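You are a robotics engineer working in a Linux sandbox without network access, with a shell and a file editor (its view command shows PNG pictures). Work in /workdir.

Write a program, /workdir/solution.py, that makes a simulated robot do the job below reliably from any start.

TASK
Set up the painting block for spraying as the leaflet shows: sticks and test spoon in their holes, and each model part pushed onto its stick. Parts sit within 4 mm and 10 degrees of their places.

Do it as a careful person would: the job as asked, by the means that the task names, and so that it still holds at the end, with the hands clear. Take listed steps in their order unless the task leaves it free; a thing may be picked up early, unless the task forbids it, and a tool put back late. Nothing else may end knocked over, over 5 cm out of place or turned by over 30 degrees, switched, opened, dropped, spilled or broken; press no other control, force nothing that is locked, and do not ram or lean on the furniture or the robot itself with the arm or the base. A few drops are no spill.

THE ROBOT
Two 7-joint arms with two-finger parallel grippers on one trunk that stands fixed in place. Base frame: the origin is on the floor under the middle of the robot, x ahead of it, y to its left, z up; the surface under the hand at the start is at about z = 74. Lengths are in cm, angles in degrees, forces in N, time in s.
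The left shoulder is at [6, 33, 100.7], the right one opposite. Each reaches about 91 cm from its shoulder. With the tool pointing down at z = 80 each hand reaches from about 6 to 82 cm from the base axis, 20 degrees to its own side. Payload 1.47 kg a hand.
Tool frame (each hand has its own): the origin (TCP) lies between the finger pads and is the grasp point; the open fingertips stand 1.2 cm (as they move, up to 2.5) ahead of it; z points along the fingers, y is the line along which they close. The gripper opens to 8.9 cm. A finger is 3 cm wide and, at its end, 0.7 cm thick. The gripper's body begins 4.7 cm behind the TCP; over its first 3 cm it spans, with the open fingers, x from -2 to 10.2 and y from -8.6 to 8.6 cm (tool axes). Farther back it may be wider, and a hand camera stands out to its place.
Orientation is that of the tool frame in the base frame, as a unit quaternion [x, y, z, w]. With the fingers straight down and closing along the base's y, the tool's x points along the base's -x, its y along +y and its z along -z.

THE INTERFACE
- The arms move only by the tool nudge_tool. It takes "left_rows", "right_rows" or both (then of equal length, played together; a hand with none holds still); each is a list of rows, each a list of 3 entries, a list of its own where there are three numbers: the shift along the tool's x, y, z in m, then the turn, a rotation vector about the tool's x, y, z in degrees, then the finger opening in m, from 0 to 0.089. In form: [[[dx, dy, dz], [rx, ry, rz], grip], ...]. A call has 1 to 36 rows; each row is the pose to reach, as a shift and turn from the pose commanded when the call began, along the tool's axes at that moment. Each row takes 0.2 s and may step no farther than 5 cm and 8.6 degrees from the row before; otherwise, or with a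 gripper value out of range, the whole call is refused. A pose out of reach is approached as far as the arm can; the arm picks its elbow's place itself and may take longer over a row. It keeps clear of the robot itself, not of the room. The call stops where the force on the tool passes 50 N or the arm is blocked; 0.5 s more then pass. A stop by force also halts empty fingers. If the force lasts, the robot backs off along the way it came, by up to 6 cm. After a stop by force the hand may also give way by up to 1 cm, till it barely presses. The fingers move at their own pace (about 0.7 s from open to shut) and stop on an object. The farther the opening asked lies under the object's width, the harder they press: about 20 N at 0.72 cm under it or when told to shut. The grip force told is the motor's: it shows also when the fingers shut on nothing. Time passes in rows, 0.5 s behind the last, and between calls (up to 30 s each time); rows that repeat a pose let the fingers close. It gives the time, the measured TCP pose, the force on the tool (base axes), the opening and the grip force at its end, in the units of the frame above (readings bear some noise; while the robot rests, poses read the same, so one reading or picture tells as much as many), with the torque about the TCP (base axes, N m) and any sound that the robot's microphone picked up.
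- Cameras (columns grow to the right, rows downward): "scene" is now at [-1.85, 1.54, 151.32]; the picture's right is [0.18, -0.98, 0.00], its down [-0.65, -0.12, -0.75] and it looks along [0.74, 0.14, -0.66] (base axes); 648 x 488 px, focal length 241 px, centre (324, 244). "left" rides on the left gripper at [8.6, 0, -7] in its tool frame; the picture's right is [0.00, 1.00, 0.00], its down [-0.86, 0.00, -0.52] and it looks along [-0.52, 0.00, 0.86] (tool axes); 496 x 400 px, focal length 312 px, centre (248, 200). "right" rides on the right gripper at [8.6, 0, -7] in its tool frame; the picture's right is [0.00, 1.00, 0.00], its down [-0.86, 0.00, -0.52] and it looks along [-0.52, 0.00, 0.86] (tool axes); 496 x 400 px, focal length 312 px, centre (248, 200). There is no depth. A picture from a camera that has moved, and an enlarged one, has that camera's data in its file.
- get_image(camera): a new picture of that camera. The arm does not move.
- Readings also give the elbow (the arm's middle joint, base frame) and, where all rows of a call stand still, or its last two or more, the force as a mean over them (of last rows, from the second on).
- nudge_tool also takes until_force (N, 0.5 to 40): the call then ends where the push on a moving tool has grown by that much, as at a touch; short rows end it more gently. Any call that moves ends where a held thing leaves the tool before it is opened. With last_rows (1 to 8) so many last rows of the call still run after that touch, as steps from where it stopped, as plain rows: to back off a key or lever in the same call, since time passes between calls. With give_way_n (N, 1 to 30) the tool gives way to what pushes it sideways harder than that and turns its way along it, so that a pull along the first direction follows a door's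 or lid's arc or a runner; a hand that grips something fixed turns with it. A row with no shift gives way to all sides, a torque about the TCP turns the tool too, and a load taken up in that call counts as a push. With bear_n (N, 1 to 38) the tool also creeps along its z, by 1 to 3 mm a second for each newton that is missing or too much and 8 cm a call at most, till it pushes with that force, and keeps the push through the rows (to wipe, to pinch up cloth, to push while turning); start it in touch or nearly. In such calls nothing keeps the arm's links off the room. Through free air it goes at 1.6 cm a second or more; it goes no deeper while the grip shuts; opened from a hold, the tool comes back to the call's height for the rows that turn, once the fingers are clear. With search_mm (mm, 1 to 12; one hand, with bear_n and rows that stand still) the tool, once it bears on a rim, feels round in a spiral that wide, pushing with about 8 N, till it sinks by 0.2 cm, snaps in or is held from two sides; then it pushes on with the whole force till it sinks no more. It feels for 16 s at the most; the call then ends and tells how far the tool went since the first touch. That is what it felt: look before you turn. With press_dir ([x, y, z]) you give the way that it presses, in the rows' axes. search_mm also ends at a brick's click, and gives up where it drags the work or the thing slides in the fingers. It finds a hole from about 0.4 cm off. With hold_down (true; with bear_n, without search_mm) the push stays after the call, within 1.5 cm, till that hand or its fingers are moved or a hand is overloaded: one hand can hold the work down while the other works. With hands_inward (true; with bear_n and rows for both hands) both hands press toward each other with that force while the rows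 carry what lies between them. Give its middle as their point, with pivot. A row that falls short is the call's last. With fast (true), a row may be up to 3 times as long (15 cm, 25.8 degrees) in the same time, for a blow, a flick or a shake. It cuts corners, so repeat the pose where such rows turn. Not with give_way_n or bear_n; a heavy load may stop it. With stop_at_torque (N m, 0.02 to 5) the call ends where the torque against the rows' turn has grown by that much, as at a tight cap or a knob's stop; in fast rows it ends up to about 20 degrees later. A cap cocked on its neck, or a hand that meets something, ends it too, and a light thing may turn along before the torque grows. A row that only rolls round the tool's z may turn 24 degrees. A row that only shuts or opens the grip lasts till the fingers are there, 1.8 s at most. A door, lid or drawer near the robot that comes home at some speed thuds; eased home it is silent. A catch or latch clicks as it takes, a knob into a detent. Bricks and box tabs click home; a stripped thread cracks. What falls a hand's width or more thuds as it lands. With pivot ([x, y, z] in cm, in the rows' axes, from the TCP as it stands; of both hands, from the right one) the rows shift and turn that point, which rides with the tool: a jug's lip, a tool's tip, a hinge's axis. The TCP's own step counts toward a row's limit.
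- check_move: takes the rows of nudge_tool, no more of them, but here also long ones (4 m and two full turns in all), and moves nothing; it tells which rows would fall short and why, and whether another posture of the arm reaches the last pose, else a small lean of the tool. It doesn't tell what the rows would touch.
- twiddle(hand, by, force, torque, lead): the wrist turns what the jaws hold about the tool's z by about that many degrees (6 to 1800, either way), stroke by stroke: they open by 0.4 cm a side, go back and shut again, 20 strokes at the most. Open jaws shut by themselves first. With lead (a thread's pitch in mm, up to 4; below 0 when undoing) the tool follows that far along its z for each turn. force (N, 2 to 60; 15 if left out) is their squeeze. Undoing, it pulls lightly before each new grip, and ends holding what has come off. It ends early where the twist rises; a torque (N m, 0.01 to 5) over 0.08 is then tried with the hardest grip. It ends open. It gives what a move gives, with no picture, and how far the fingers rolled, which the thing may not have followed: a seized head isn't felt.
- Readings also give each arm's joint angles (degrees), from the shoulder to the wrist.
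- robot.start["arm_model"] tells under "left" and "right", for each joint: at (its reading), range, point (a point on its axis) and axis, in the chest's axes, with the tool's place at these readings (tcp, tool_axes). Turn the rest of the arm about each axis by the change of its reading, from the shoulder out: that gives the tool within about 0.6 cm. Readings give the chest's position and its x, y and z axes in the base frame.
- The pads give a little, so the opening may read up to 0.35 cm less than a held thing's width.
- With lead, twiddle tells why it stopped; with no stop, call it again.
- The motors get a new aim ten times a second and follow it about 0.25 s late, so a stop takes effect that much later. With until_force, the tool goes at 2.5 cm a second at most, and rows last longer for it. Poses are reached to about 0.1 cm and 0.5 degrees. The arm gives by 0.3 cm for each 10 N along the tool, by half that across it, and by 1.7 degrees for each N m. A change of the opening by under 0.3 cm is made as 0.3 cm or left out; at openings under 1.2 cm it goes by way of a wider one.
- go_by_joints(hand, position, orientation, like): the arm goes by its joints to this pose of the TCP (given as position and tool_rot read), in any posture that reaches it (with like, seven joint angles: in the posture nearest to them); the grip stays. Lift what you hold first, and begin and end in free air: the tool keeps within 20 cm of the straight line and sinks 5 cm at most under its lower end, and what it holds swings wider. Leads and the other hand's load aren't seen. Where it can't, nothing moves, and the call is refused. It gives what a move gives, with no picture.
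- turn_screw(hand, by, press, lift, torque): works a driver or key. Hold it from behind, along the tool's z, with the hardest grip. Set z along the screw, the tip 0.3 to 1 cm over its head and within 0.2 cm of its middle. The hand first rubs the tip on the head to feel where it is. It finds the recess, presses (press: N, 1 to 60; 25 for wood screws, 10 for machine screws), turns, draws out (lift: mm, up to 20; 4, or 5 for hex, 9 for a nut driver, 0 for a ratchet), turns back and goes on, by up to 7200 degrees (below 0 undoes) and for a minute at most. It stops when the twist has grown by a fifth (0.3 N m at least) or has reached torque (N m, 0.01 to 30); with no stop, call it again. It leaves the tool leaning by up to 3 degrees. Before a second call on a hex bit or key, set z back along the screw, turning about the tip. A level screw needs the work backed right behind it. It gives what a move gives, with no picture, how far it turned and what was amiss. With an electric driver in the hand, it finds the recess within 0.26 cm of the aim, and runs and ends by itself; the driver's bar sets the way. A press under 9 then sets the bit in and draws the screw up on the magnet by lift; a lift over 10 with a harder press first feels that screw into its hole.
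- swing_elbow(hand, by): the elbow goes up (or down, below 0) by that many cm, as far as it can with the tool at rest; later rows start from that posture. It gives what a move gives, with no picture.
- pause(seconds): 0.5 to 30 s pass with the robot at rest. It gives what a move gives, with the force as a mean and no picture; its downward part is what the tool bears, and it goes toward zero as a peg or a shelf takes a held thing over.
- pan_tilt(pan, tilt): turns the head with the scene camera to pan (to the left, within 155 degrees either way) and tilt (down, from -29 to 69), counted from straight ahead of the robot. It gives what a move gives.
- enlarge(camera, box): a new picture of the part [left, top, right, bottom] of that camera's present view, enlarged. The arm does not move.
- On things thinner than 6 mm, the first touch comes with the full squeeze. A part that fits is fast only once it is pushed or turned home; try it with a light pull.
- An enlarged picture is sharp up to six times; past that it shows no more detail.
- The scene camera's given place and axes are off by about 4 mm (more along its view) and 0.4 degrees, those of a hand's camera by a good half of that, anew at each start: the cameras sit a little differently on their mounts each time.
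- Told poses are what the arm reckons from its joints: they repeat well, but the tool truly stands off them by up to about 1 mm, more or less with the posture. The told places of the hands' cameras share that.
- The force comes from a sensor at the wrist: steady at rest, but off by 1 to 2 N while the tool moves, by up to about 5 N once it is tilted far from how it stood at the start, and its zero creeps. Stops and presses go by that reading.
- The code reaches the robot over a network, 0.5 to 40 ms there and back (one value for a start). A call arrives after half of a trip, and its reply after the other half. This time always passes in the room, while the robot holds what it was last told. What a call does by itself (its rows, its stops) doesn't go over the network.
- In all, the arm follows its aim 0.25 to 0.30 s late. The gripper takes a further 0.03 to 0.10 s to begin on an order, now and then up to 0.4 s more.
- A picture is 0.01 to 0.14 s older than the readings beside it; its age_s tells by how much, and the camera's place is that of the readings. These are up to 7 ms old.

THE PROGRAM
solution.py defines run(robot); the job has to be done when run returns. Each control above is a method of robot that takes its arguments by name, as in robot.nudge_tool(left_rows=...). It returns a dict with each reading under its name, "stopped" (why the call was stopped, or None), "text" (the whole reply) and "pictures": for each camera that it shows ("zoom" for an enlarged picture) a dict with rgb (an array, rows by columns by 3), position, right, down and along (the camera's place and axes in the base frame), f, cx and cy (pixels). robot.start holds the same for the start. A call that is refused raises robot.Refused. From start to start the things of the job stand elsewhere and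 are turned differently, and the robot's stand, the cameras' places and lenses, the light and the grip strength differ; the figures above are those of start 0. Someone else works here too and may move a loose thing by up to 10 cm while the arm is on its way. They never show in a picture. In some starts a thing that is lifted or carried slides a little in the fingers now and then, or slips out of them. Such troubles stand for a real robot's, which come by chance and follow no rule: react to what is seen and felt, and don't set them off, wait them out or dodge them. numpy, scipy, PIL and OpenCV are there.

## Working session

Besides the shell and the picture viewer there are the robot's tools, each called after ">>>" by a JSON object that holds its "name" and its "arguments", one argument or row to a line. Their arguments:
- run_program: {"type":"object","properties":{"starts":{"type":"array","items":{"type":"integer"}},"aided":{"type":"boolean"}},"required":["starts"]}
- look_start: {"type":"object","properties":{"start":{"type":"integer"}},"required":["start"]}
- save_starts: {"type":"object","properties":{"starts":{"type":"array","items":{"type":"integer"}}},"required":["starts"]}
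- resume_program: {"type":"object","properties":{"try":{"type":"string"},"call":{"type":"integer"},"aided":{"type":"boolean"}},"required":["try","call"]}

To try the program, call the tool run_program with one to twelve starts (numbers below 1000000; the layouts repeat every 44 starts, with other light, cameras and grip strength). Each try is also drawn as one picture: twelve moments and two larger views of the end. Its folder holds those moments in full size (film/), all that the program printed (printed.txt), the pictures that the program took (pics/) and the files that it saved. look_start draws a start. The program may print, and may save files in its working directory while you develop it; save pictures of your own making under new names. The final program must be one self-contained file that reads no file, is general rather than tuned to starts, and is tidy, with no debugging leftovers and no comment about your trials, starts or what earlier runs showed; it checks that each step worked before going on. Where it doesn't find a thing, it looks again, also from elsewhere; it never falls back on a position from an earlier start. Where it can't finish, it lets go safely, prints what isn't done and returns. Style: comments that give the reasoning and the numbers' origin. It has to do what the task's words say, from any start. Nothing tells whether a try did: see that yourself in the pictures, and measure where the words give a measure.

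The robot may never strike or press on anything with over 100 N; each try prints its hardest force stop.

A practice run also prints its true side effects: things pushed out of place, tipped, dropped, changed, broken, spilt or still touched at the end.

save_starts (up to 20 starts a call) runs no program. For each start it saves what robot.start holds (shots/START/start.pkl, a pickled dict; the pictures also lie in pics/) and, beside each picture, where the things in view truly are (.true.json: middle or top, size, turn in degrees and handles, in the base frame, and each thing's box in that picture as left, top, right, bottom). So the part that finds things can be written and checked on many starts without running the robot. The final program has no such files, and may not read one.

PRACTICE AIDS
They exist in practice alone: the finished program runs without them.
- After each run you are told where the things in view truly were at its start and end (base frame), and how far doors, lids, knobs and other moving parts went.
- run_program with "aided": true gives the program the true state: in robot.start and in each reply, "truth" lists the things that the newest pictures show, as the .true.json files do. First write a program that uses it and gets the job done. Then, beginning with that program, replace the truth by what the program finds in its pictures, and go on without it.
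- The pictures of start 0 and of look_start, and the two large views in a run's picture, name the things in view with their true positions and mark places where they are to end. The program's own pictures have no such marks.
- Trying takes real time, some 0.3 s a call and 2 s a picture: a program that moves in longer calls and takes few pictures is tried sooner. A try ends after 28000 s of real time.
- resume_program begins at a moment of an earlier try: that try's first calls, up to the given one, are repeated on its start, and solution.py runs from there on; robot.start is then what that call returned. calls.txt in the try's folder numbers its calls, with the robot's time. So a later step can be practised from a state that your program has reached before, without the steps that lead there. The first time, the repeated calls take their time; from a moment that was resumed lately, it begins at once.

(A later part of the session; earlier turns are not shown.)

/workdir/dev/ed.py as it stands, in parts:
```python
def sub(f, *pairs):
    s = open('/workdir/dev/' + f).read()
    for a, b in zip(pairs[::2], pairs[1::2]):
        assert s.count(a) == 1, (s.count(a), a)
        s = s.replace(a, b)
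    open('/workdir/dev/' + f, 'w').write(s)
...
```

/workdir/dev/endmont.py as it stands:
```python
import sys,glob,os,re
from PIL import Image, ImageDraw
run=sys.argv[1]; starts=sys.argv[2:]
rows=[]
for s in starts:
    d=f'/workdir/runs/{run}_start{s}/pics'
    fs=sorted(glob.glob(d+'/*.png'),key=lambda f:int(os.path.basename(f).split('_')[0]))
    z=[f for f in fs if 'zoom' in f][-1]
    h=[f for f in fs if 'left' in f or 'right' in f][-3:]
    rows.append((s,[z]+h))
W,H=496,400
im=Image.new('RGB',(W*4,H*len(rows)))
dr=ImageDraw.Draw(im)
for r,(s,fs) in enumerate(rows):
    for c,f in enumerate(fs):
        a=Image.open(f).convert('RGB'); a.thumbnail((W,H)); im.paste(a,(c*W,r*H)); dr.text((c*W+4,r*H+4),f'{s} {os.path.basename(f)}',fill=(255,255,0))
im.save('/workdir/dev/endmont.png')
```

```bash
cd /workdir/dev; ls; grep -n "leans" -B25 -A25 src/70_bench.py
```

```text
a.py
a.txt
a_new.txt
a_old.txt
b.txt
b_new.txt
b_old.txt
build.sh
drop.py
e1.py
e2.py
e3.py
e4.py
e5.py
e6.py
e7.py
e8.py
e9.py
ed.py
endmont.png
endmont.py
final_v1.py
ins.sh
kin0.py
layouts.pkl
lf.py
lg.py
lib0.py
lint.py
lp.py
m.png
m1.py
m2.py
m3.py
mm.py
mont.py
ortho.py
rg.sh
scen.py
scen2.py
scen3.py
scen4.py
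shape.py
sm.sh
sol.py
spoon.py
src
src_v1
src_v2
src_v3
t1.py
t10.py
t11.py
t12.py
t13.py
t14.py
t15.py
t16.py
t17.py
t18.py
t19.py
t2.py
t20.py
t21.py
t22.py
t23.py
t24.py
t3.py
t30.py
t31.py
t32.py
t33.py
t34.py
t35.py
t36.py
t37.py
t4.py
t40.py
t41.py
t42.py
t43.py
t44.py
t5.py
t6.py
t7.py
t8.py
t9.py
tu.py
u.py
wrap.py
33-    def move(self, pose):
34-        for slot in self.slots:
35-            if slot.thing:
36-                slot.thing.pose = pose @ inverse(self.pose) @ slot.thing.pose
37-        self.pose = pose
38-
39-
40-class Slot:
41-    """A place for a thing: in a hole of a fixture, or on the stick of the slot `under`."""
42-
43-    def __init__(self, fixture, kind, hole, ring=None, under=None):
44-        self.fixture, self.kind, self.hole, self.under = fixture, kind, hole, under
45-        self.marks = hole_marks(hole, fixture.top, ring)
46-        self.depth = kind.socket or fixture.depth
47-        self.thing = None
48-        fixture.slots.append(self)
49-
50-    def __str__(self):
51-        number = [slot for slot in self.fixture.slots if slot.kind is self.kind].index(self) + 1
52-        return f'{self.kind.name} {number}'
53-
54-    def stick(self):
55-        return self.under and self.under.thing
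56-
57-    def pivot(self):
58:        """The middle of the hole, about which a stick leans in its play."""
59-        return shift(apply(self.fixture.pose, [*self.hole, self.fixture.top - self.fixture.depth / 2]))
60-
61-    def ideal(self):
62-        """The pose that the leaflet shows. Tanks lie across the block, tails away from the yellow
63-        row; the spoon has its back to that row."""
64-        height = self.fixture.top - self.fixture.depth + (self.under.kind.height - self.depth if self.under else 0)
65-        return self.fixture.pose @ upright(*self.hole, height, 90 if self.kind is TANK else 0)
66-
67-    def goal(self):
68:        """The ideal pose, moved to where the top of the stick leans."""
69-        if not self.stick():
70-            return self.ideal()
71-        top = self.under.kind.height * Z
72-        return shift(apply(self.stick().pose, top) - apply(self.under.ideal(), top)) @ self.ideal()
73-
74-    def rocking(self, pose):
75-        """The level shifts from the ideal pose through which a thing, now at `pose`, is led before it is let go.
76-
77:        A stick always falls against the rim of its hole. With its tip at the opposite wall it leans 1.6
78-        degrees along each of the block's axes, which can put a part just over 4 mm off. So it is first
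79-        leaned one way, which levers the tip to the other wall, and then left just past upright on that
80-        side. A tank is left toward its nose, to which it tips anyway."""
81-        if not self.under:
82-            return np.zeros((1, 3))
83-        along, across = apply(inverse(self.fixture.pose), origin(pose))[:2] > self.hole
84-        side = self.fixture.pose[:3, :2] @ np.where([along, across or self.kind is TANK], 1, -1)
85-        lever = length(origin(self.ideal()) - origin(self.pivot())) + self.depth / 2
86-        return np.outer(lever * np.radians([1.4, -.7]), side)
87-
88-    def miss(self):
89-        """How far its thing is off, as a share of the 4 mm and 10 degrees that the task allows."""
90-        if not self.thing or self.thing.kind is not self.kind:
91-            return np.inf
92-        off = inverse(self.ideal()) @ self.thing.pose
93-        angle = length(rotvec(off)) if self.kind.keyed else lean_of(off)
94-        return max(length(self.thing.middle() - Thing(self.kind, self.ideal()).middle()) / .4, angle / 10)
95-
96-
97-def make_block():
98-    """The block with its slots in the order of the leaflet's steps 2 to 6."""
99-    block = Fixture('block', BLOCK, BLOCK_TOP, BLOCK_HOLE_DEPTH)
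100-
101-    def add_row(kind, holes, ring, parts):
102-        for stick, part in zip([Slot(block, kind, hole, ring) for hole in holes], parts * 2):
--
380-        view = plain.behind(self.screens(fixture))
381-        level = shift((TABLE - fixture.pose[2, 3]) * Z) @ fixture.pose
382-        value, pose = refind(view, fixture.solids, level, .8)
383-        if value > SEEN:
384-            fixture.move(pose)
385-        elif in_sight(outline(view, fixture.solids, level)) > .9:
386-            raise Trouble(f'the {fixture.name} is no longer where it was')
387-        return plain
388-
389-    def check_hole(self, arm, slot):
390-        fixture = slot.fixture
391-        view = arm.look(self.screens(fixture), apply(fixture.pose, slot.marks[0].middle), 6)
392-        pose = fit([view], slot.marks, fixture.pose, (.08, .08, 0, 0, 0, 0), reach=.2)
393-        if score(view, slot.marks, pose) > SEEN:
394-            fixture.move(pose)
395-
396-    def measure(self, views, thing, reach=.6):
397-        """Refines a thing's pose; returns False if the pictures show that it isn't there."""
398-        kind, slot = thing.kind, self.slot_of(thing)
399-        views = [view.behind(self.screens(thing)) for view in views]
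400-        yaws = (-12, -6, 0, 6, 12) if kind.keyed else (0,)
401-        rise = .05 if len(views) == 1 else .4  # one picture can't tell a rise from a lean
402-        if slot is None:
403-            _, pose = refind(views[0], kind.solids, thing.pose, reach, 0 if kind.on_end(thing.pose) else 6)
404-        elif slot.under is None:
405:            leans = [(0, 0, 0, a, b, yaw) for a in np.arange(-3, 3.1, .75) for b in np.arange(-3, 3.1, .75)
406-                     for yaw in yaws if np.hypot(a, b) < 7 / slot.depth]
407-            prior = upright(*origin(slot.ideal()), yaw_of(thing.pose))
408:            pose = best_fit(views, kind.solids, prior, (.06, .06, rise, 1.5, 1.5, 8), slot.pivot(), leans)
409-        else:
410-            prior = upright(*origin(slot.ideal()), yaw_of(thing.pose))
411-            moves = [(x, y, 0, 0, 0, yaw) for x in (-.25, 0, .25) for y in (-.25, 0, .25) for yaw in yaws]
412-            pose = best_fit(views, kind.solids, prior, (.3, .3, rise, 3, 3, 15), shift(origin(prior) + Z), moves)
413-        sight = sum(in_sight(outline(view, kind.solids, pose)) for view in views)
414-        seen = sum(score(view, kind.solids, pose) for view in views) > .33 * max(sight, 1)
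415-        if seen:
416-            thing.pose = pose
417-        return seen or sight < .8
418-
419-    def locate(self, arm, thing, reach=.6):
420-        """Measures a thing with the hand camera from where the hand is."""
421-        if not self.measure([arm.look([], thing.middle(), thing.kind.size + 2 * reach + 1)], thing, reach):
422-            self.forget(thing)
423-            raise Trouble(f'the {thing.kind.name} is not where it should be')
424-
425-    def check_grip(self, arm, *earlier):
426-        """Measures how the held thing sits in the fingers. Mostly that is as it was taken, so only clear
427-        evidence counts for its having sunk or swung between the pads. Earlier pictures, with other
428-        backgrounds, keep the background's edges from passing for its own. Returns all the pictures."""
429-        kind, pose = arm.load.kind, arm.pose @ arm.grip
430-        view = arm.look(self.screens(), apply(pose, kind.height / 2 * Z), kind.size + 2)
431-        del view.hiding[1]  # the load itself
432-        views = [view] + [old.moved(view.pose @ inverse(old.pose)) for old in earlier]
433-        # In the shade of the fingers white and grey say nothing, and the spoon's bowl is lost.
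```

```bash
cd /workdir/dev; python3 - <<'E'
from ed import *
sub('src/70_bench.py', """            leans = [(0, 0, 0, a, b, yaw) for a in np.arange(-3, 3.1, .75) for b in np.arange(-3, 3.1, .75)
                     for yaw in yaws if np.hypot(a, b) < 7 / slot.depth]
""", """            play = np.linspace(-1, 1, 11) * 7.5 / slot.depth  # degrees: 0.13 cm of play over the hole's depth
            leans = [(0, 0, 0, a, b, yaw) for a in play for b in play for yaw in yaws]
""")
sub('src/70_bench.py', "(.06, .06, rise, 1.5, 1.5, 8)", "(.06, .06, rise, 2, 2, 8)")
E
./build.sh; python3 lint.py; wc ../solution.py; cat ../solution.py | sed -n 1,420p
```

```text
lines 2093 long []
undefined set()
[]
  2093  13090 103910 ../solution.py
"""Sets up the painting block for spraying, in the order of its leaflet.

Things are found by fitting the outlines of simple solid models to the pictures:
roughly with the head camera, finely with the camera of the hand that works.
Lengths are in cm, angles in degrees, forces in N; a pose is a 4 x 4 matrix.
"""
import copy
import functools
import itertools
from collections import Counter, namedtuple

import cv2
import numpy as np
from scipy.spatial import ConvexHull
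from scipy.spatial.transform import Rotation

TABLE = 74.0  # height of the work surface, from the robot's description
X, Y, Z = np.eye(3)


# --------------------------------------------------------------------- poses

def shift(by):
    by = np.asarray(by, float)
    pose = np.zeros(by.shape[:-1] + (4, 4)) + np.eye(4)
    pose[..., :3, 3] = by
    return pose


def turn(axis, degrees=1.0):
    vector = np.asarray(degrees, float)[..., None] * axis
    pose = shift(0 * vector)
    matrices = Rotation.from_rotvec(vector.reshape(-1, 3), degrees=True).as_matrix()
    pose[..., :3, :3] = matrices.reshape(vector.shape + (3,))
    return pose


def motion(values):
    """The pose for a shift and a rotation vector, given as six numbers."""
    return shift(values[:3]) @ turn(values[3:6])


def upright(x, y, z, yaw=0.0):
    return shift([x, y, z]) @ turn(Z, yaw)


def about(point, change):
    """A change of pose, with its turn taken about a point."""
    return shift(point) @ change @ shift(-point)


def apply(pose, points):
    """Points given in a pose's frame, in the frame that the pose is given in."""
    return np.asarray(points, float) @ pose[:3, :3].T + pose[:3, 3]


def origin(pose):
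    return pose[..., :3, 3]


def yaw_of(pose):
    return np.degrees(np.arctan2(pose[1, 0], pose[0, 0]))


def lean_of(pose):
    return np.degrees(np.arccos(np.clip(pose[2, 2], -1, 1)))


def stands(pose):
    return lean_of(pose) < 20


def rotvec(pose):
    return Rotation.from_matrix(pose[..., :3, :3]).as_rotvec(degrees=True)


def wrap(degrees):
    return (degrees + 180) % 360 - 180


def length(vectors):
    return np.linalg.norm(vectors, axis=-1)


inverse = np.linalg.inv


# -------------------------------------------------------------------- shapes
# All sizes of the things were measured in enlarged pictures of them.

class Solid:
    """A convex piece of a thing. Its tone is a key of TONES, or 'mask' if it only hides others."""

    def __init__(self, points, tone=None):
        hull = ConvexHull(points)
        self.points = hull.points[hull.vertices]
        self.planes = np.unique(hull.equations.round(5), axis=0)
        self.middle = (self.points.min(0) + self.points.max(0)) / 2
        self.radius = length(self.points - self.middle).max()
        self.tone = tone

    def gap(self, point):
        """About how far outside it a point is."""
        return (self.planes @ [*point, 1]).max()


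def lathe(profile, tone=None, pose=np.eye(4)):
    """The solid that a list of (height, radius) sweeps round the z axis."""
    angles = np.radians(np.arange(0, 360, 15))
    points = [(r * np.cos(a), r * np.sin(a), h) for h, r in profile for a in angles]
    return Solid(apply(pose, points), tone)


def rod(radius, bottom, top, tone=None, at=(0, 0)):
    return lathe([(bottom, radius), (top, radius)], tone, shift([*at, 0]))


def box(xs, ys, zs, tone=None):
    return Solid(list(itertools.product(xs, ys, zs)), tone)


def stick_solids(top, colour):
    """The ends are pieces of their own, so that they weigh enough in a fit."""
    return [rod(.65, 3.6, 6.0, colour), rod(.3, .4, top - .4, 'wood'),
            lathe([(0, .13), (.36, .3), (.5, .3)], 'wood'),
            lathe([(top - .5, .3), (top - .15, .3), (top, .2)], 'wood')]


def spoon_solids():
    sections = ((7.7, .33, .04, -.22), (8.3, .8, .18, -.27), (9.4, 1.2, .28, -.35),
                (10.65, 1.03, .26, -.31), (11.42, .48, .09, -.2))  # height, half width, rim, keel
    bowl = [(side * x, y, h) for h, w, rim, keel in sections
            for x, y in ((w, rim), (w, rim - .1), (0, keel)) for side in (1, -1)]
    return [Solid(bowl, 'grey'), rod(.3, .4, 8.0, 'grey'), lathe([(0, .13), (.36, .3), (.5, .3)], 'grey')]


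def hole_marks(at, top, ring=None):
    """The mouth of a hole, and the coloured ring round it."""
    return [rod(.31, top + .01, top + .02, 'dark', at)] + ([rod(.86, top, top + .01, ring, at)] if ring else [])


class Hold(namedtuple('Hold', 'point width floor cost spin bulge', defaults=(0, 0, 0))):
    """A way to hold a thing: the point between the pads, the width there, the lowest height that the
    pads may cover, how much less it is liked, the turn from closing along the thing's y, and how
    much wider the thing is higher up, where the fingers have to pass."""

    def opening(self, slack):
        return min(self.width + self.bulge + slack, WIDE)


class Kind:
    """A kind of thing. Its frame has the origin at the middle of its lower end and z up; a tank's
    tail and the width of the spoon's bowl lie along x. Its first solid is its bulk.

    `falls` are the turns (axis, degrees) in which it may come to rest; `socket` is how deep
    a stick goes into it, None for what goes into a hole itself."""

    def __init__(self, name, solids, holds, falls, socket=None, keyed=False):
        self.name, self.holds, self.socket, self.keyed = name, holds, socket, keyed
        self.solids = solids + (hole_marks((0, 0), solids[0].points[:, 2].min() - .02) if socket else [])
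        self.shrouds = [Solid(solid.points + .5 * np.sign(solid.points - solid.middle)) for solid in solids[:2]]
        self.points = np.vstack([solid.points for solid in solids])
        self.height = self.points[:, 2].max()
        self.size = 2 * length(self.points - self.height / 2 * Z).max()
        self.stances = [self.settled(turn(*fall) @ shift(-solids[0].middle * Z), 0) for fall in falls]
        self.flat_stances = [stance for stance, (_, angle) in zip(self.stances, falls) if angle % 90 == 0]

    def lowest(self, pose):
        """The height of the lowest point. A tank has a flat to stand on, which its solid leaves out."""
        return pose[2, 3] if stands(pose) else apply(pose, self.points)[:, 2].min()

    def on_end(self, pose):
        """Whether it is round and has its axis upright, so that its turn doesn't matter."""
        return not self.keyed and abs(pose[2, 2]) > .94

    def settled(self, pose, level):
        return shift((level - self.lowest(pose)) * Z) @ pose


SHAFT = .6
BY_COLLAR, BY_FOOT = Hold(5.3 * Z, 1.3, 3.0, 5), Hold(1.6 * Z, SHAFT, 1.6)  # the foot is for a stick that lies
ENDS_AND_SIDE = ((Y, 0), (Y, 90), (Y, 180))
SLANTS = (0, *range(20, 161, 10))  # a long thing may drop into a hole, lean on something or lie flat

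TALL = Kind('tall stick', stick_solids(12.5, 'red'),
            [Hold(8.9 * Z, SHAFT, 8.4), Hold(9.5 * Z, SHAFT, 6.3, 3), BY_COLLAR, BY_FOOT],
            [(Y, a) for a in SLANTS])
SHORT = Kind('short stick', stick_solids(8.5, 'yellow'),
             [Hold(7.1 * Z, SHAFT, 6.25), Hold(7.3 * Z, SHAFT, 6.6, .7), Hold(7.45 * Z, SHAFT, 6.95, 1.4),
              BY_COLLAR, BY_FOOT], [(Y, a) for a in SLANTS])
SPOON = Kind('test spoon', spoon_solids(),
             [Hold(9.6 * Z, .63, 8.3), Hold(10 * Z, .63, 9.1, 1.6), Hold(10.4 * Z, .63, 9.95, 3.3),
              Hold(9.6 * Z, 2.35, 8.3, 4, 90), Hold(9.6 * Z, 2.35, 7, 6, 90), BY_FOOT._replace(spin=90)]
             + [Hold(5.8 * Z, SHAFT, 3.3, 9, spin, 1.8 * np.sin(np.radians(spin))) for spin in range(0, 180, 30)],
             [(side * X, a) for a in SLANTS for side in (1, -1)][1:], keyed=True)
TANK = Kind('drop tank', [
    lathe([(-3.85, .21), (-3.45, .7), (-2.5, 1.08), (-1.43, 1.17), (1.06, 1.17), (2.53, .73), (3.88, .12)],
          'olive', shift(1.06 * Z) @ turn(Y, 90)),
    rod(.28, 2.1, 2.35, None, (-1.27, 0))],
    [Hold(1.06 * Z + x * X, 2.32, .2, 3 * abs(x)) for x in (0, -1.1, 1.1)] + [Hold(1.06 * Z, 7.73, .15, 7, 90)],
    [(X, roll) for roll in range(0, 360, 30)], 1.57, keyed=True)
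COWLING = Kind('cowling', [
    lathe([(0, 1.9), (1.52, 1.9), (2.3, 1.48)], 'grey'),
    rod(1.25, 2.3, 2.31, 'dark'),
    lathe([(2.3, .44), (2.5, .3)], 'white')], [Hold(.9 * Z, 3.8, .2)], ENDS_AND_SIDE, 1.53)
WHEEL = Kind('wheel', [
    lathe([(0, 1.3), (.28, 1.7), (1.17, 1.7), (1.47, 1.3)], 'dark'),
    lathe([(1.47, .9), (1.57, .8)], 'white')], [Hold(.72 * Z, 3.4, .2)], ENDS_AND_SIDE, 1.18)
SPINNER = Kind('spinner', [
    lathe([(0, 1.3), (1.12, 1.3), (2.0, 1.0), (2.66, .5), (2.8, .08)], 'white')],
    [Hold(.7 * Z, 2.6, .2)], ((Y, 0), (Y, 90), (Y, 108)), 1.53)
PARTS = (TANK, COWLING, WHEEL, SPINNER)
KINDS = (TALL, SHORT, SPOON) + PARTS

# The block's frame: origin on the table under its middle, x toward the white hole.
BLOCK_TOP, BLOCK_HOLE_DEPTH = 3.6, 2.8
RED_HOLES = [(u, 3.0) for u in (-10.0, -4.2, 1.6, 7.4)]
YELLOW_HOLES = [(u, -3.0) for u, _ in RED_HOLES]
WHITE_HOLE = (11.2, 0.0)
RINGS = ([(at, 'red') for at in RED_HOLES] + [(at, 'yellow') for at in YELLOW_HOLES]
         + [(WHITE_HOLE, 'white')])
BLOCK = [box((-12.9, 12.9), (-5.7, 5.7), (0, 1.6), 'dark'),
         box((-12.6, 12.6), (-5.4, 5.4), (1.6, BLOCK_TOP), 'wood')]
BLOCK += [mark for at, tone in RINGS for mark in hole_marks(at, BLOCK_TOP, tone)]

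# The stand holds the sticks and the spoon in 3 x 3 holes.
STAND_TOP, STAND_HOLE_DEPTH, PITCH = 2.6, 2.0, 4.2
STAND_HOLES = ([(TALL, (PITCH * i, PITCH * j)) for i, j in ((1, 0), (1, 1), (0, 1), (-1, 1))]
               + [(SHORT, (PITCH * i, PITCH * j)) for i, j in ((1, -1), (0, -1), (-1, -1), (-1, 0))]
               + [(SPOON, (0, 0))])
STAND = [box((-6, 6), (-6, 6), (0, STAND_TOP - .02)),
         box((-6, 6), (-6, 6), (STAND_TOP - .02, STAND_TOP))]
STAND += [mark for _, at in STAND_HOLES for mark in hole_marks(at, STAND_TOP)]

# The leaflet is an A3 card that leans back by 30 degrees; origin at the middle of its foot.
LEAFLET = [Solid(apply(turn(Y, 30), box((0, .1), (-21, 21), (0, 29.7)).points), 'white')]


# The hand, in the tool frame. Its camera's place is that of the robot's description.
WIDE = 8.88
HAND_CAMERA = np.array([[0, -.8557, -.5175, 8.6], [1, 0, 0, 0], [0, -.5175, .8557, -7], [0, 0, 0, 1]])
DOWN = np.diag([-1.0, 1, -1, 1])
PAD_HALF, PAD_CORNER, PAD_THICK, TIP, PALM = 1.6, .4, .7, 2.5, -4.7


def fingertip(opening):
    """How far the fingertips stand ahead of the TCP: they swing back as they open."""
    return np.interp(opening, (2.5, 5, WIDE), (TIP, 2.4, 1.2))


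def finger_boxes(opening):
    """(xs, ys, zs) of the pad, its backing, the knuckle and the links of both fingers."""
    tip, half = fingertip(opening), opening / 2
    pieces = [(PAD_HALF, (half, half + PAD_THICK), (tip - 3.75, tip)),
              (.85, (half + PAD_THICK, half + 1.2), (tip - 3.75, tip - 1)),
              (1.4, (half + .3, half + 1.7), (tip - 5.4, tip - 3.6)),
              (.8, (half + .3, half + 3.4), (tip - 6.0, tip - 4.8)),
              (.8, (half + .3, min(half + 5, 8.6)), (-8, tip - 6.0))]
    return [((-x, x), sorted(side * y for y in ys), zs) for x, ys, zs in pieces for side in (1, -1)]


BODY_BOXES = [((-2, 2.7), (-5.1, 5.1), (-8, PALM)), ((-3.5, 3.7), (-5.1, 5.1), (-15, -8)),
              ((-5.5, -3), (-1.7, 1.7), (-11.6, -8)), ((3.5, 8), (-1.2, 1.2), (-12, -8.5)),
              ((7.3, 10.8), (-1.3, 1.3), (-9.6, -6.3))]


def open_fingertips():
    """The exact ends of the wide open fingers: a plate with round corners under a smaller rubber
    pad. Masks cover where they join the rest of the hand."""
    layers = ((0, .12, .27), (.2, 0, .37), (.69, 0, .37))  # depth, inset, corner radius
    solids = []
    for side in (1, -1):
        points = [(end * (1.58 - inset - r + r * np.cos(a)), side * (WIDE / 2 + depth), z)
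                  for depth, inset, r in layers for end in (1, -1) for a in np.radians([0, 30, 60, 90])
                  for z in (-2.4, 1.2 - inset - r + r * np.sin(a))]
        solids += [Solid(points, 'dark'),
                   box((-1.7, 1.7), (4.4 * side, 5.3 * side), (-2.6, -1.6), 'mask'),
                   box((-1.7, 1.7), (4.6 * side, 5.3 * side), (-2.6, -.3), 'mask')]
    return solids


# ------------------------------------------------------------------ pictures

def ramp(value, low, high):
    return np.clip((value - low) / (high - low), 0, 1)


def greyness(rg, gb):
    return ramp(np.hypot(rg, gb), .55, .35)


# How well a spot suits a colour, from 0 to 1, given log(R/G), log(G/B) and the log of how
# much brighter it is than the other side of the edge. Ratios don't depend on the exposure,
# and the ramps are wide enough for the cameras' colour casts.
TONES = {
    None: lambda rg, gb, step: 1 + 0 * rg,
    'red': lambda rg, gb, step: ramp(rg - np.maximum(gb, 0), .12, .3),
    'yellow': lambda rg, gb, step: ramp(gb - 1.5 * np.abs(rg), .05, .3),
    'wood': lambda rg, gb, step: ramp(rg + gb, 0, .15),
    'olive': lambda rg, gb, step: ramp(gb - rg, .08, .2) * ramp(gb, -.04, .06) * ramp(rg, -.55, -.35),
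    'white': lambda rg, gb, step: greyness(rg, gb) * ramp(step, -.25, .2),
    'grey': lambda rg, gb, step: greyness(rg, gb),
    'dark': lambda rg, gb, step: ramp(step, 0, -.2),
}


class Camera:
    """A pinhole camera. `hiding` lists the (solids, pose) that may cover things from it."""

    def __init__(self, pose, f, centre, size, hiding=()):
        self.pose, self.f, self.hiding = pose, f, list(hiding)
        self.centre, self.size = np.asarray(centre, float), np.asarray(size)
        self.eye, self.axes = origin(pose), pose[:3, :3].T

    def project(self, points):
        local = (points - self.eye) @ self.axes.T
        return self.centre + self.f * local[..., :2] / np.maximum(local[..., 2:], .5)

    def scale(self, point):
        """Pixels per cm at a point."""
        return self.f / max((point - self.eye) @ self.axes[2], .5)

    def on_plane(self, pixels, point, normal=Z):
        rays = (pixels - self.centre) / self.f @ self.axes[:2] + self.axes[2]
        return self.eye + rays * ((point - self.eye) @ normal / (rays @ normal))[..., None]

    def shows(self, pixels):
        return np.all((pixels >= 3) & (pixels <= self.size - 3), axis=-1)


class View(Camera):
    """A picture with the camera that took it."""

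    def __init__(self, raw, pose, f, centre, hiding=()):
        super().__init__(pose, f, centre, raw.shape[1::-1], hiding)
        self.raw = raw
        self.rgb = cv2.GaussianBlur(raw.astype(np.float32), (0, 0), .7)

    @classmethod
    def of(cls, picture, mount=np.eye(4)):
        """`mount` leads from the camera's told pose to its true one."""
        pose = shift(picture['position'])
        pose[:3, :3] = np.transpose([picture['right'], picture['down'], picture['along']])
        return cls(np.ascontiguousarray(picture['rgb']), pose @ mount, picture['f'],
                   (picture['cx'], picture['cy']))

    def shrunk(self, factor):
        if factor > .8:
            return self
        raw = cv2.resize(self.raw, None, fx=factor, fy=factor, interpolation=cv2.INTER_AREA)
        return View(raw, self.pose, self.f * factor, self.centre * factor, self.hiding)

    def moved(self, change):
        """The same picture, had the camera and all that it saw stood elsewhere."""
        hiding = [(solids, change @ pose) for solids, pose in self.hiding]
        return View(self.raw, change @ self.pose, self.f, self.centre, hiding)

    def behind(self, bodies):
        view = copy.copy(self)
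        view.hiding = self.hiding + bodies
        return view

    def sample(self, pixels):
        """The colours at a 2-d array of places in the picture (a pixel's middle is at +0.5)."""
        return cv2.remap(self.rgb, (pixels - .5).astype(np.float32), None, cv2.INTER_LINEAR,
                         borderMode=cv2.BORDER_REPLICATE)


def ratios(rgb):
    logs = np.log(rgb + 8)  # the offset keeps the grain of dark areas from counting as colour
    return logs[..., 0] - logs[..., 1], logs[..., 1] - logs[..., 2], logs.mean(-1)


def contrast(change, rgb):
    """The size of a change of colour. Hue counts more than brightness, which shading alters."""
    r, g, b = np.moveaxis(change, -1, 0)
    size = np.sqrt(((r + g + b) / 3) ** 2 + 3 * (r - g) ** 2 + 3 * (g - b) ** 2)
    return size / (rgb.mean(-1) + 40)


def covered(eye, points, bodies):
    """Which points lie behind or inside one of the (solids, pose), seen from the eye."""
    hidden = np.zeros(len(points), bool)
    for solids, pose in bodies:
        back = inverse(pose)
        start, rays = apply(back, eye), (points - eye) @ back[:3, :3].T
        reach = length(rays)
        rays = rays / reach[:, None]
        for solid in solids:
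            to_middle = solid.middle - start
            near = np.flatnonzero(to_middle @ to_middle - (rays @ to_middle) ** 2 < solid.radius ** 2)
            if len(near):
                # Clip each ray by the solid's faces, drawn in a little so that it can't hide itself.
                gap = solid.planes[:, :3] @ start + solid.planes[:, 3] + .004
                rate = rays[near] @ solid.planes[:, :3].T + 1e-9
                enter = np.where(rate < 0, -gap / rate, 0).max(1)
                leave = np.where(rate > 0, -gap / rate, np.inf).min(1)
                hidden[near] |= enter < np.minimum(leave, reach[near] - .05)
    return hidden


Outline = namedtuple('Outline', 'points pixels normals piece seen')


def outline(view, solids, pose):
    """Points along the visible outline of each solid, and the share of it that is in view."""
    points, normals, piece = [], [], []
    for index, solid in enumerate(solids):
        if solid.tone == 'mask':
            continue
        corners = apply(pose, solid.points)
        pixels = view.project(corners)
        ring = cv2.convexHull(pixels.astype(np.float32), returnPoints=False)[:, 0]
        ring = np.append(ring, ring[0])
        sides = np.diff(pixels[ring], axis=0)
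        run = np.append(0, np.cumsum(length(sides)))
        count = int(np.clip(4 * np.sqrt(run[-1]), 8, 120))  # small pieces get more than their share
        at = (np.arange(count) + .5) * run[-1] / count
        side = np.clip(np.searchsorted(run, at) - 1, 0, len(sides) - 1)
        size = length(sides[side])[:, None] + 1e-9
```

>>> {"name": "run_program", "arguments": {
  "starts": [73,64,77,47]
}}

```text
start 73: the program ran to its end; ended at 1076 s after 620 calls; force stops 0; side effects: none; picture: runs/032_start73/film.png
truly, at the start (base frame, cm): painting block middle [54.6, 12.8, 75.8], turned 90.0 degrees; short painting stick middle [52.3, 37.9, 78.8], turned -90.0 degrees; model wheel middle [53.8, -20.8, 74.7], turned -168.0 degrees; short painting stick middle [52.2, 33.7, 78.9], turned -90.0 degrees; model spinner middle [64.8, 17.6, 75.4], turned -165.0 degrees; short painting stick middle [52.2, 29.4, 78.9], turned -90.0 degrees; model wheel middle [60.9, -4.5, 74.7], turned -75.0 degrees; short painting stick middle [56.6, 37.9, 78.9], turned -90.0 degrees; model spinner middle [57.2, -14.7, 75.4], turned -117.0 degrees; tall painting stick middle [56.4, 29.2, 80.8], turned -90.0 degrees; primed drop tank middle [49.0, -8.7, 75.1], turned -65.0 degrees; tall painting stick middle [60.8, 37.8, 80.8], turned -90.0 degrees; round cowling middle [44.8, 10.3, 75.1], turned 141.0 degrees; tall painting stick middle [60.8, 33.5, 80.8], turned -90.0 degrees; primed drop tank middle [68.4, 4.1, 75.1], turned -117.0 degrees; tall painting stick middle [60.7, 29.2, 80.8], turned -90.0 degrees
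truly, at the end (base frame, cm): painting block middle [54.6, 12.8, 75.8], turned 90.0 degrees; short painting stick middle [57.7, 2.8, 79.0], turned 167.0 degrees; model wheel middle [57.5, 14.5, 82.8], turned -76.0 degrees; short painting stick middle [57.6, 14.5, 79.0], turned -180.0 degrees; model spinner middle [57.8, 8.6, 83.2], turned -145.0 degrees; short painting stick middle [57.7, 8.6, 79.0], turned -178.0 degrees; model wheel middle [57.7, 2.6, 82.8], turned 33.0 degrees; short painting stick middle [57.6, 20.3, 79.0], turned -166.0 degrees; model spinner middle [57.5, 20.3, 83.2], turned 125.0 degrees; tall painting stick middle [51.7, 14.3, 81.0], turned 91.0 degrees; primed drop tank middle [51.8, 14.2, 86.9], turned -180.0 degrees; tall painting stick middle [51.6, 20.2, 81.0], turned -163.0 degrees; round cowling middle [51.7, 20.1, 86.9], turned -107.0 degrees; tall painting stick middle [51.8, 2.8, 81.0], turned 93.0 degrees; primed drop tank middle [51.8, 2.7, 86.9], turned -180.0 degrees; tall painting stick middle [51.7, 8.7, 81.0], turned -162.0 degrees
Trouble: the fingers closed to 0.0 cm instead of on the spinner.
Everything is in its place.

start 64: the program ran to its end; ended at 825 s after 491 calls; force stops 0; side effects: none; picture: runs/032_start64/film.png
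truly, at the start (base frame, cm): painting block middle [66.9, 12.6, 75.8], turned -88.0 degrees; short painting stick middle [44.5, 35.0, 78.8], turned -91.0 degrees; model wheel middle [68.0, -14.5, 74.7], turned -173.0 degrees; short painting stick middle [44.4, 30.8, 78.9], turned -91.0 degrees; model spinner middle [55.9, -14.1, 75.4], turned 176.0 degrees; short painting stick middle [44.3, 26.5, 78.9], turned -91.0 degrees; model wheel middle [55.7, -4.0, 74.7], turned 102.0 degrees; short painting stick middle [48.8, 34.9, 78.9], turned -91.0 degrees; model spinner middle [42.9, -14.7, 75.4], turned -93.0 degrees; tall painting stick middle [48.6, 26.3, 80.8], turned -91.0 degrees; primed drop tank middle [44.3, 13.7, 75.1], turned 68.0 degrees; tall painting stick middle [53.1, 34.7, 80.8], turned -91.0 degrees; round cowling middle [45.5, 2.4, 75.1], turned 124.0 degrees; tall painting stick middle [53.0, 30.4, 80.8], turned -91.0 degrees; primed drop tank middle [68.6, -7.0, 75.1], turned 72.0 degrees; tall painting stick middle [52.9, 26.1, 80.8], turned -91.0 degrees
truly, at the end (base frame, cm): painting block middle [66.9, 12.6, 75.8], turned -88.0 degrees; short painting stick middle [64.0, 10.8, 79.0], turned -9.0 degrees; model wheel middle [64.0, 10.8, 82.8], turned -104.0 degrees; short painting stick middle [63.7, 16.7, 79.0], turned -8.0 degrees; model spinner middle [64.0, 5.0, 83.2], turned -101.0 degrees; short painting stick middle [63.4, 22.5, 79.0], turned -159.0 degrees; model wheel middle [63.4, 22.6, 82.8], turned -112.0 degrees; short painting stick middle [64.1, 5.0, 79.0], turned -168.0 degrees; model spinner middle [63.6, 16.7, 83.2], turned 61.0 degrees; tall painting stick middle [69.8, 11.1, 81.0], turned -90.0 degrees; primed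 drop tank middle [69.3, 22.9, 86.9], turned 2.0 degrees; tall painting stick middle [70.1, 5.4, 81.0], turned -108.0 degrees; round cowling middle [70.1, 5.6, 86.9], turned 178.0 degrees; tall painting stick middle [69.4, 22.8, 81.0], turned -89.0 degrees; primed drop tank middle [69.8, 11.1, 86.9], turned 3.0 degrees; tall painting stick middle [69.6, 16.8, 81.0], turned 21.0 degrees
Everything is in its place.

start 77: the program ran to its end; ended at 918 s after 526 calls; force stops 0; side effects: none; picture: runs/032_start77/film.png
truly, at the start (base frame, cm): painting block middle [60.7, 9.0, 75.8], turned -89.0 degrees; short painting stick middle [66.6, 35.0, 78.8], turned -93.0 degrees; model wheel middle [51.2, -7.3, 74.7], turned -6.0 degrees; short painting stick middle [66.3, 30.8, 78.9], turned -93.0 degrees; model spinner middle [74.0, -0.1, 75.4], turned -155.0 degrees; short painting stick middle [66.1, 26.5, 78.9], turned -93.0 degrees; model wheel middle [48.6, 5.3, 74.7], turned -26.0 degrees; short painting stick middle [70.9, 34.8, 78.9], turned -93.0 degrees; model spinner middle [57.9, -10.7, 75.4], turned 128.0 degrees; tall painting stick middle [70.3, 26.2, 80.8], turned -93.0 degrees; primed drop tank middle [68.6, -15.0, 75.1], turned 75.0 degrees; tall painting stick middle [75.1, 34.5, 80.8], turned -93.0 degrees; round cowling middle [44.7, 15.0, 75.1], turned -118.0 degrees; tall painting stick middle [74.9, 30.2, 80.8], turned -93.0 degrees; primed drop tank middle [75.8, -11.0, 75.1], turned 93.0 degrees; tall painting stick middle [74.6, 25.9, 80.8], turned -93.0 degrees
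truly, at the end (base frame, cm): painting block middle [60.7, 9.0, 75.8], turned -89.0 degrees; short painting stick middle [57.7, 7.4, 79.0], turned -41.0 degrees; model wheel middle [57.7, 7.4, 82.8], turned 145.0 degrees; short painting stick middle [57.6, 13.2, 79.0], turned 3.0 degrees; model spinner middle [57.7, 1.8, 83.2], turned 126.0 degrees; short painting stick middle [57.6, 19.0, 79.0], turned -176.0 degrees; model wheel middle [57.6, 19.1, 82.8], turned 111.0 degrees; short painting stick middle [57.7, 1.7, 79.0], turned -168.0 degrees; model spinner middle [57.6, 13.3, 83.2], turned -149.0 degrees; tall painting stick middle [63.8, 1.6, 81.0], turned 49.0 degrees; primed drop tank middle [63.5, 19.1, 86.9], turned 1.0 degrees; tall painting stick middle [63.5, 19.1, 81.0], turned 105.0 degrees; round cowling middle [63.9, 1.5, 86.9], turned -130.0 degrees; tall painting stick middle [63.8, 13.2, 81.0], turned 103.0 degrees; primed drop tank middle [63.5, 7.4, 86.9], turned 1.0 degrees; tall painting stick middle [63.6, 7.4, 81.0], turned 152.0 degrees
Everything is in its place.

start 47: the program ran to its end; ended at 859 s after 499 calls; force stops 0; side effects: none; picture: runs/032_start47/film.png
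truly, at the start (base frame, cm): painting block middle [63.4, 17.7, 75.8], turned -91.0 degrees; short painting stick middle [55.4, 42.4, 78.8], turned -90.0 degrees; model wheel middle [52.4, 16.7, 74.7], turned 164.0 degrees; short painting stick middle [55.4, 38.1, 78.9], turned -90.0 degrees; model spinner middle [47.1, -10.3, 75.4], turned 153.0 degrees; short painting stick middle [55.4, 33.8, 78.9], turned -90.0 degrees; model wheel middle [45.4, 18.2, 74.7], turned -59.0 degrees; short painting stick middle [59.7, 42.4, 78.9], turned -90.0 degrees; model spinner middle [73.3, 12.0, 75.4], turned -100.0 degrees; tall painting stick middle [59.6, 33.7, 80.8], turned -90.0 degrees; primed drop tank middle [48.4, 1.6, 75.1], turned -76.0 degrees; tall painting stick middle [63.9, 42.3, 80.8], turned -90.0 degrees; round cowling middle [49.8, 10.9, 75.1], turned 88.0 degrees; tall painting stick middle [63.9, 38.0, 80.8], turned -90.0 degrees; primed drop tank middle [78.0, -12.6, 75.1], turned -28.0 degrees; tall painting stick middle [63.9, 33.7, 80.8], turned -90.0 degrees
truly, at the end (base frame, cm): painting block middle [63.4, 17.7, 75.8], turned -91.0 degrees; short painting stick middle [60.4, 16.1, 79.0], turned -42.0 degrees; model wheel middle [60.4, 16.1, 82.8], turned -59.0 degrees; short painting stick middle [60.5, 21.9, 79.0], turned -11.0 degrees; model spinner middle [60.4, 21.9, 83.2], turned -57.0 degrees; short painting stick middle [60.5, 27.8, 79.0], turned 180.0 degrees; model wheel middle [60.4, 27.9, 82.8], turned -103.0 degrees; short painting stick middle [60.3, 10.4, 79.0], turned -169.0 degrees; model spinner middle [60.3, 10.5, 83.2], turned 77.0 degrees; tall painting stick middle [66.3, 16.1, 81.0], turned -91.0 degrees; primed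 drop tank middle [66.3, 27.6, 86.9], turned 0.0 degrees; tall painting stick middle [66.3, 10.4, 81.0], turned 17.0 degrees; round cowling middle [66.4, 21.8, 86.9], turned -52.0 degrees; tall painting stick middle [66.4, 27.6, 81.0], turned -92.0 degrees; primed drop tank middle [66.2, 16.2, 86.9], turned -1.0 degrees; tall painting stick middle [66.4, 21.8, 81.0], turned 19.0 degrees
Everything is in its place.
```

```bash
cd /workdir; python3 dev/endmont.py 032 73 64 77 47; cat runs/032_start73/printed.txt; ls runs/032_start73; ls runs/032_start73/pics | wc -l
```

```text
Trouble: the fingers closed to 0.0 cm instead of on the spinner.
Everything is in its place.
calls.txt
film
film.png
pics
printed.txt
solution.py
404
```

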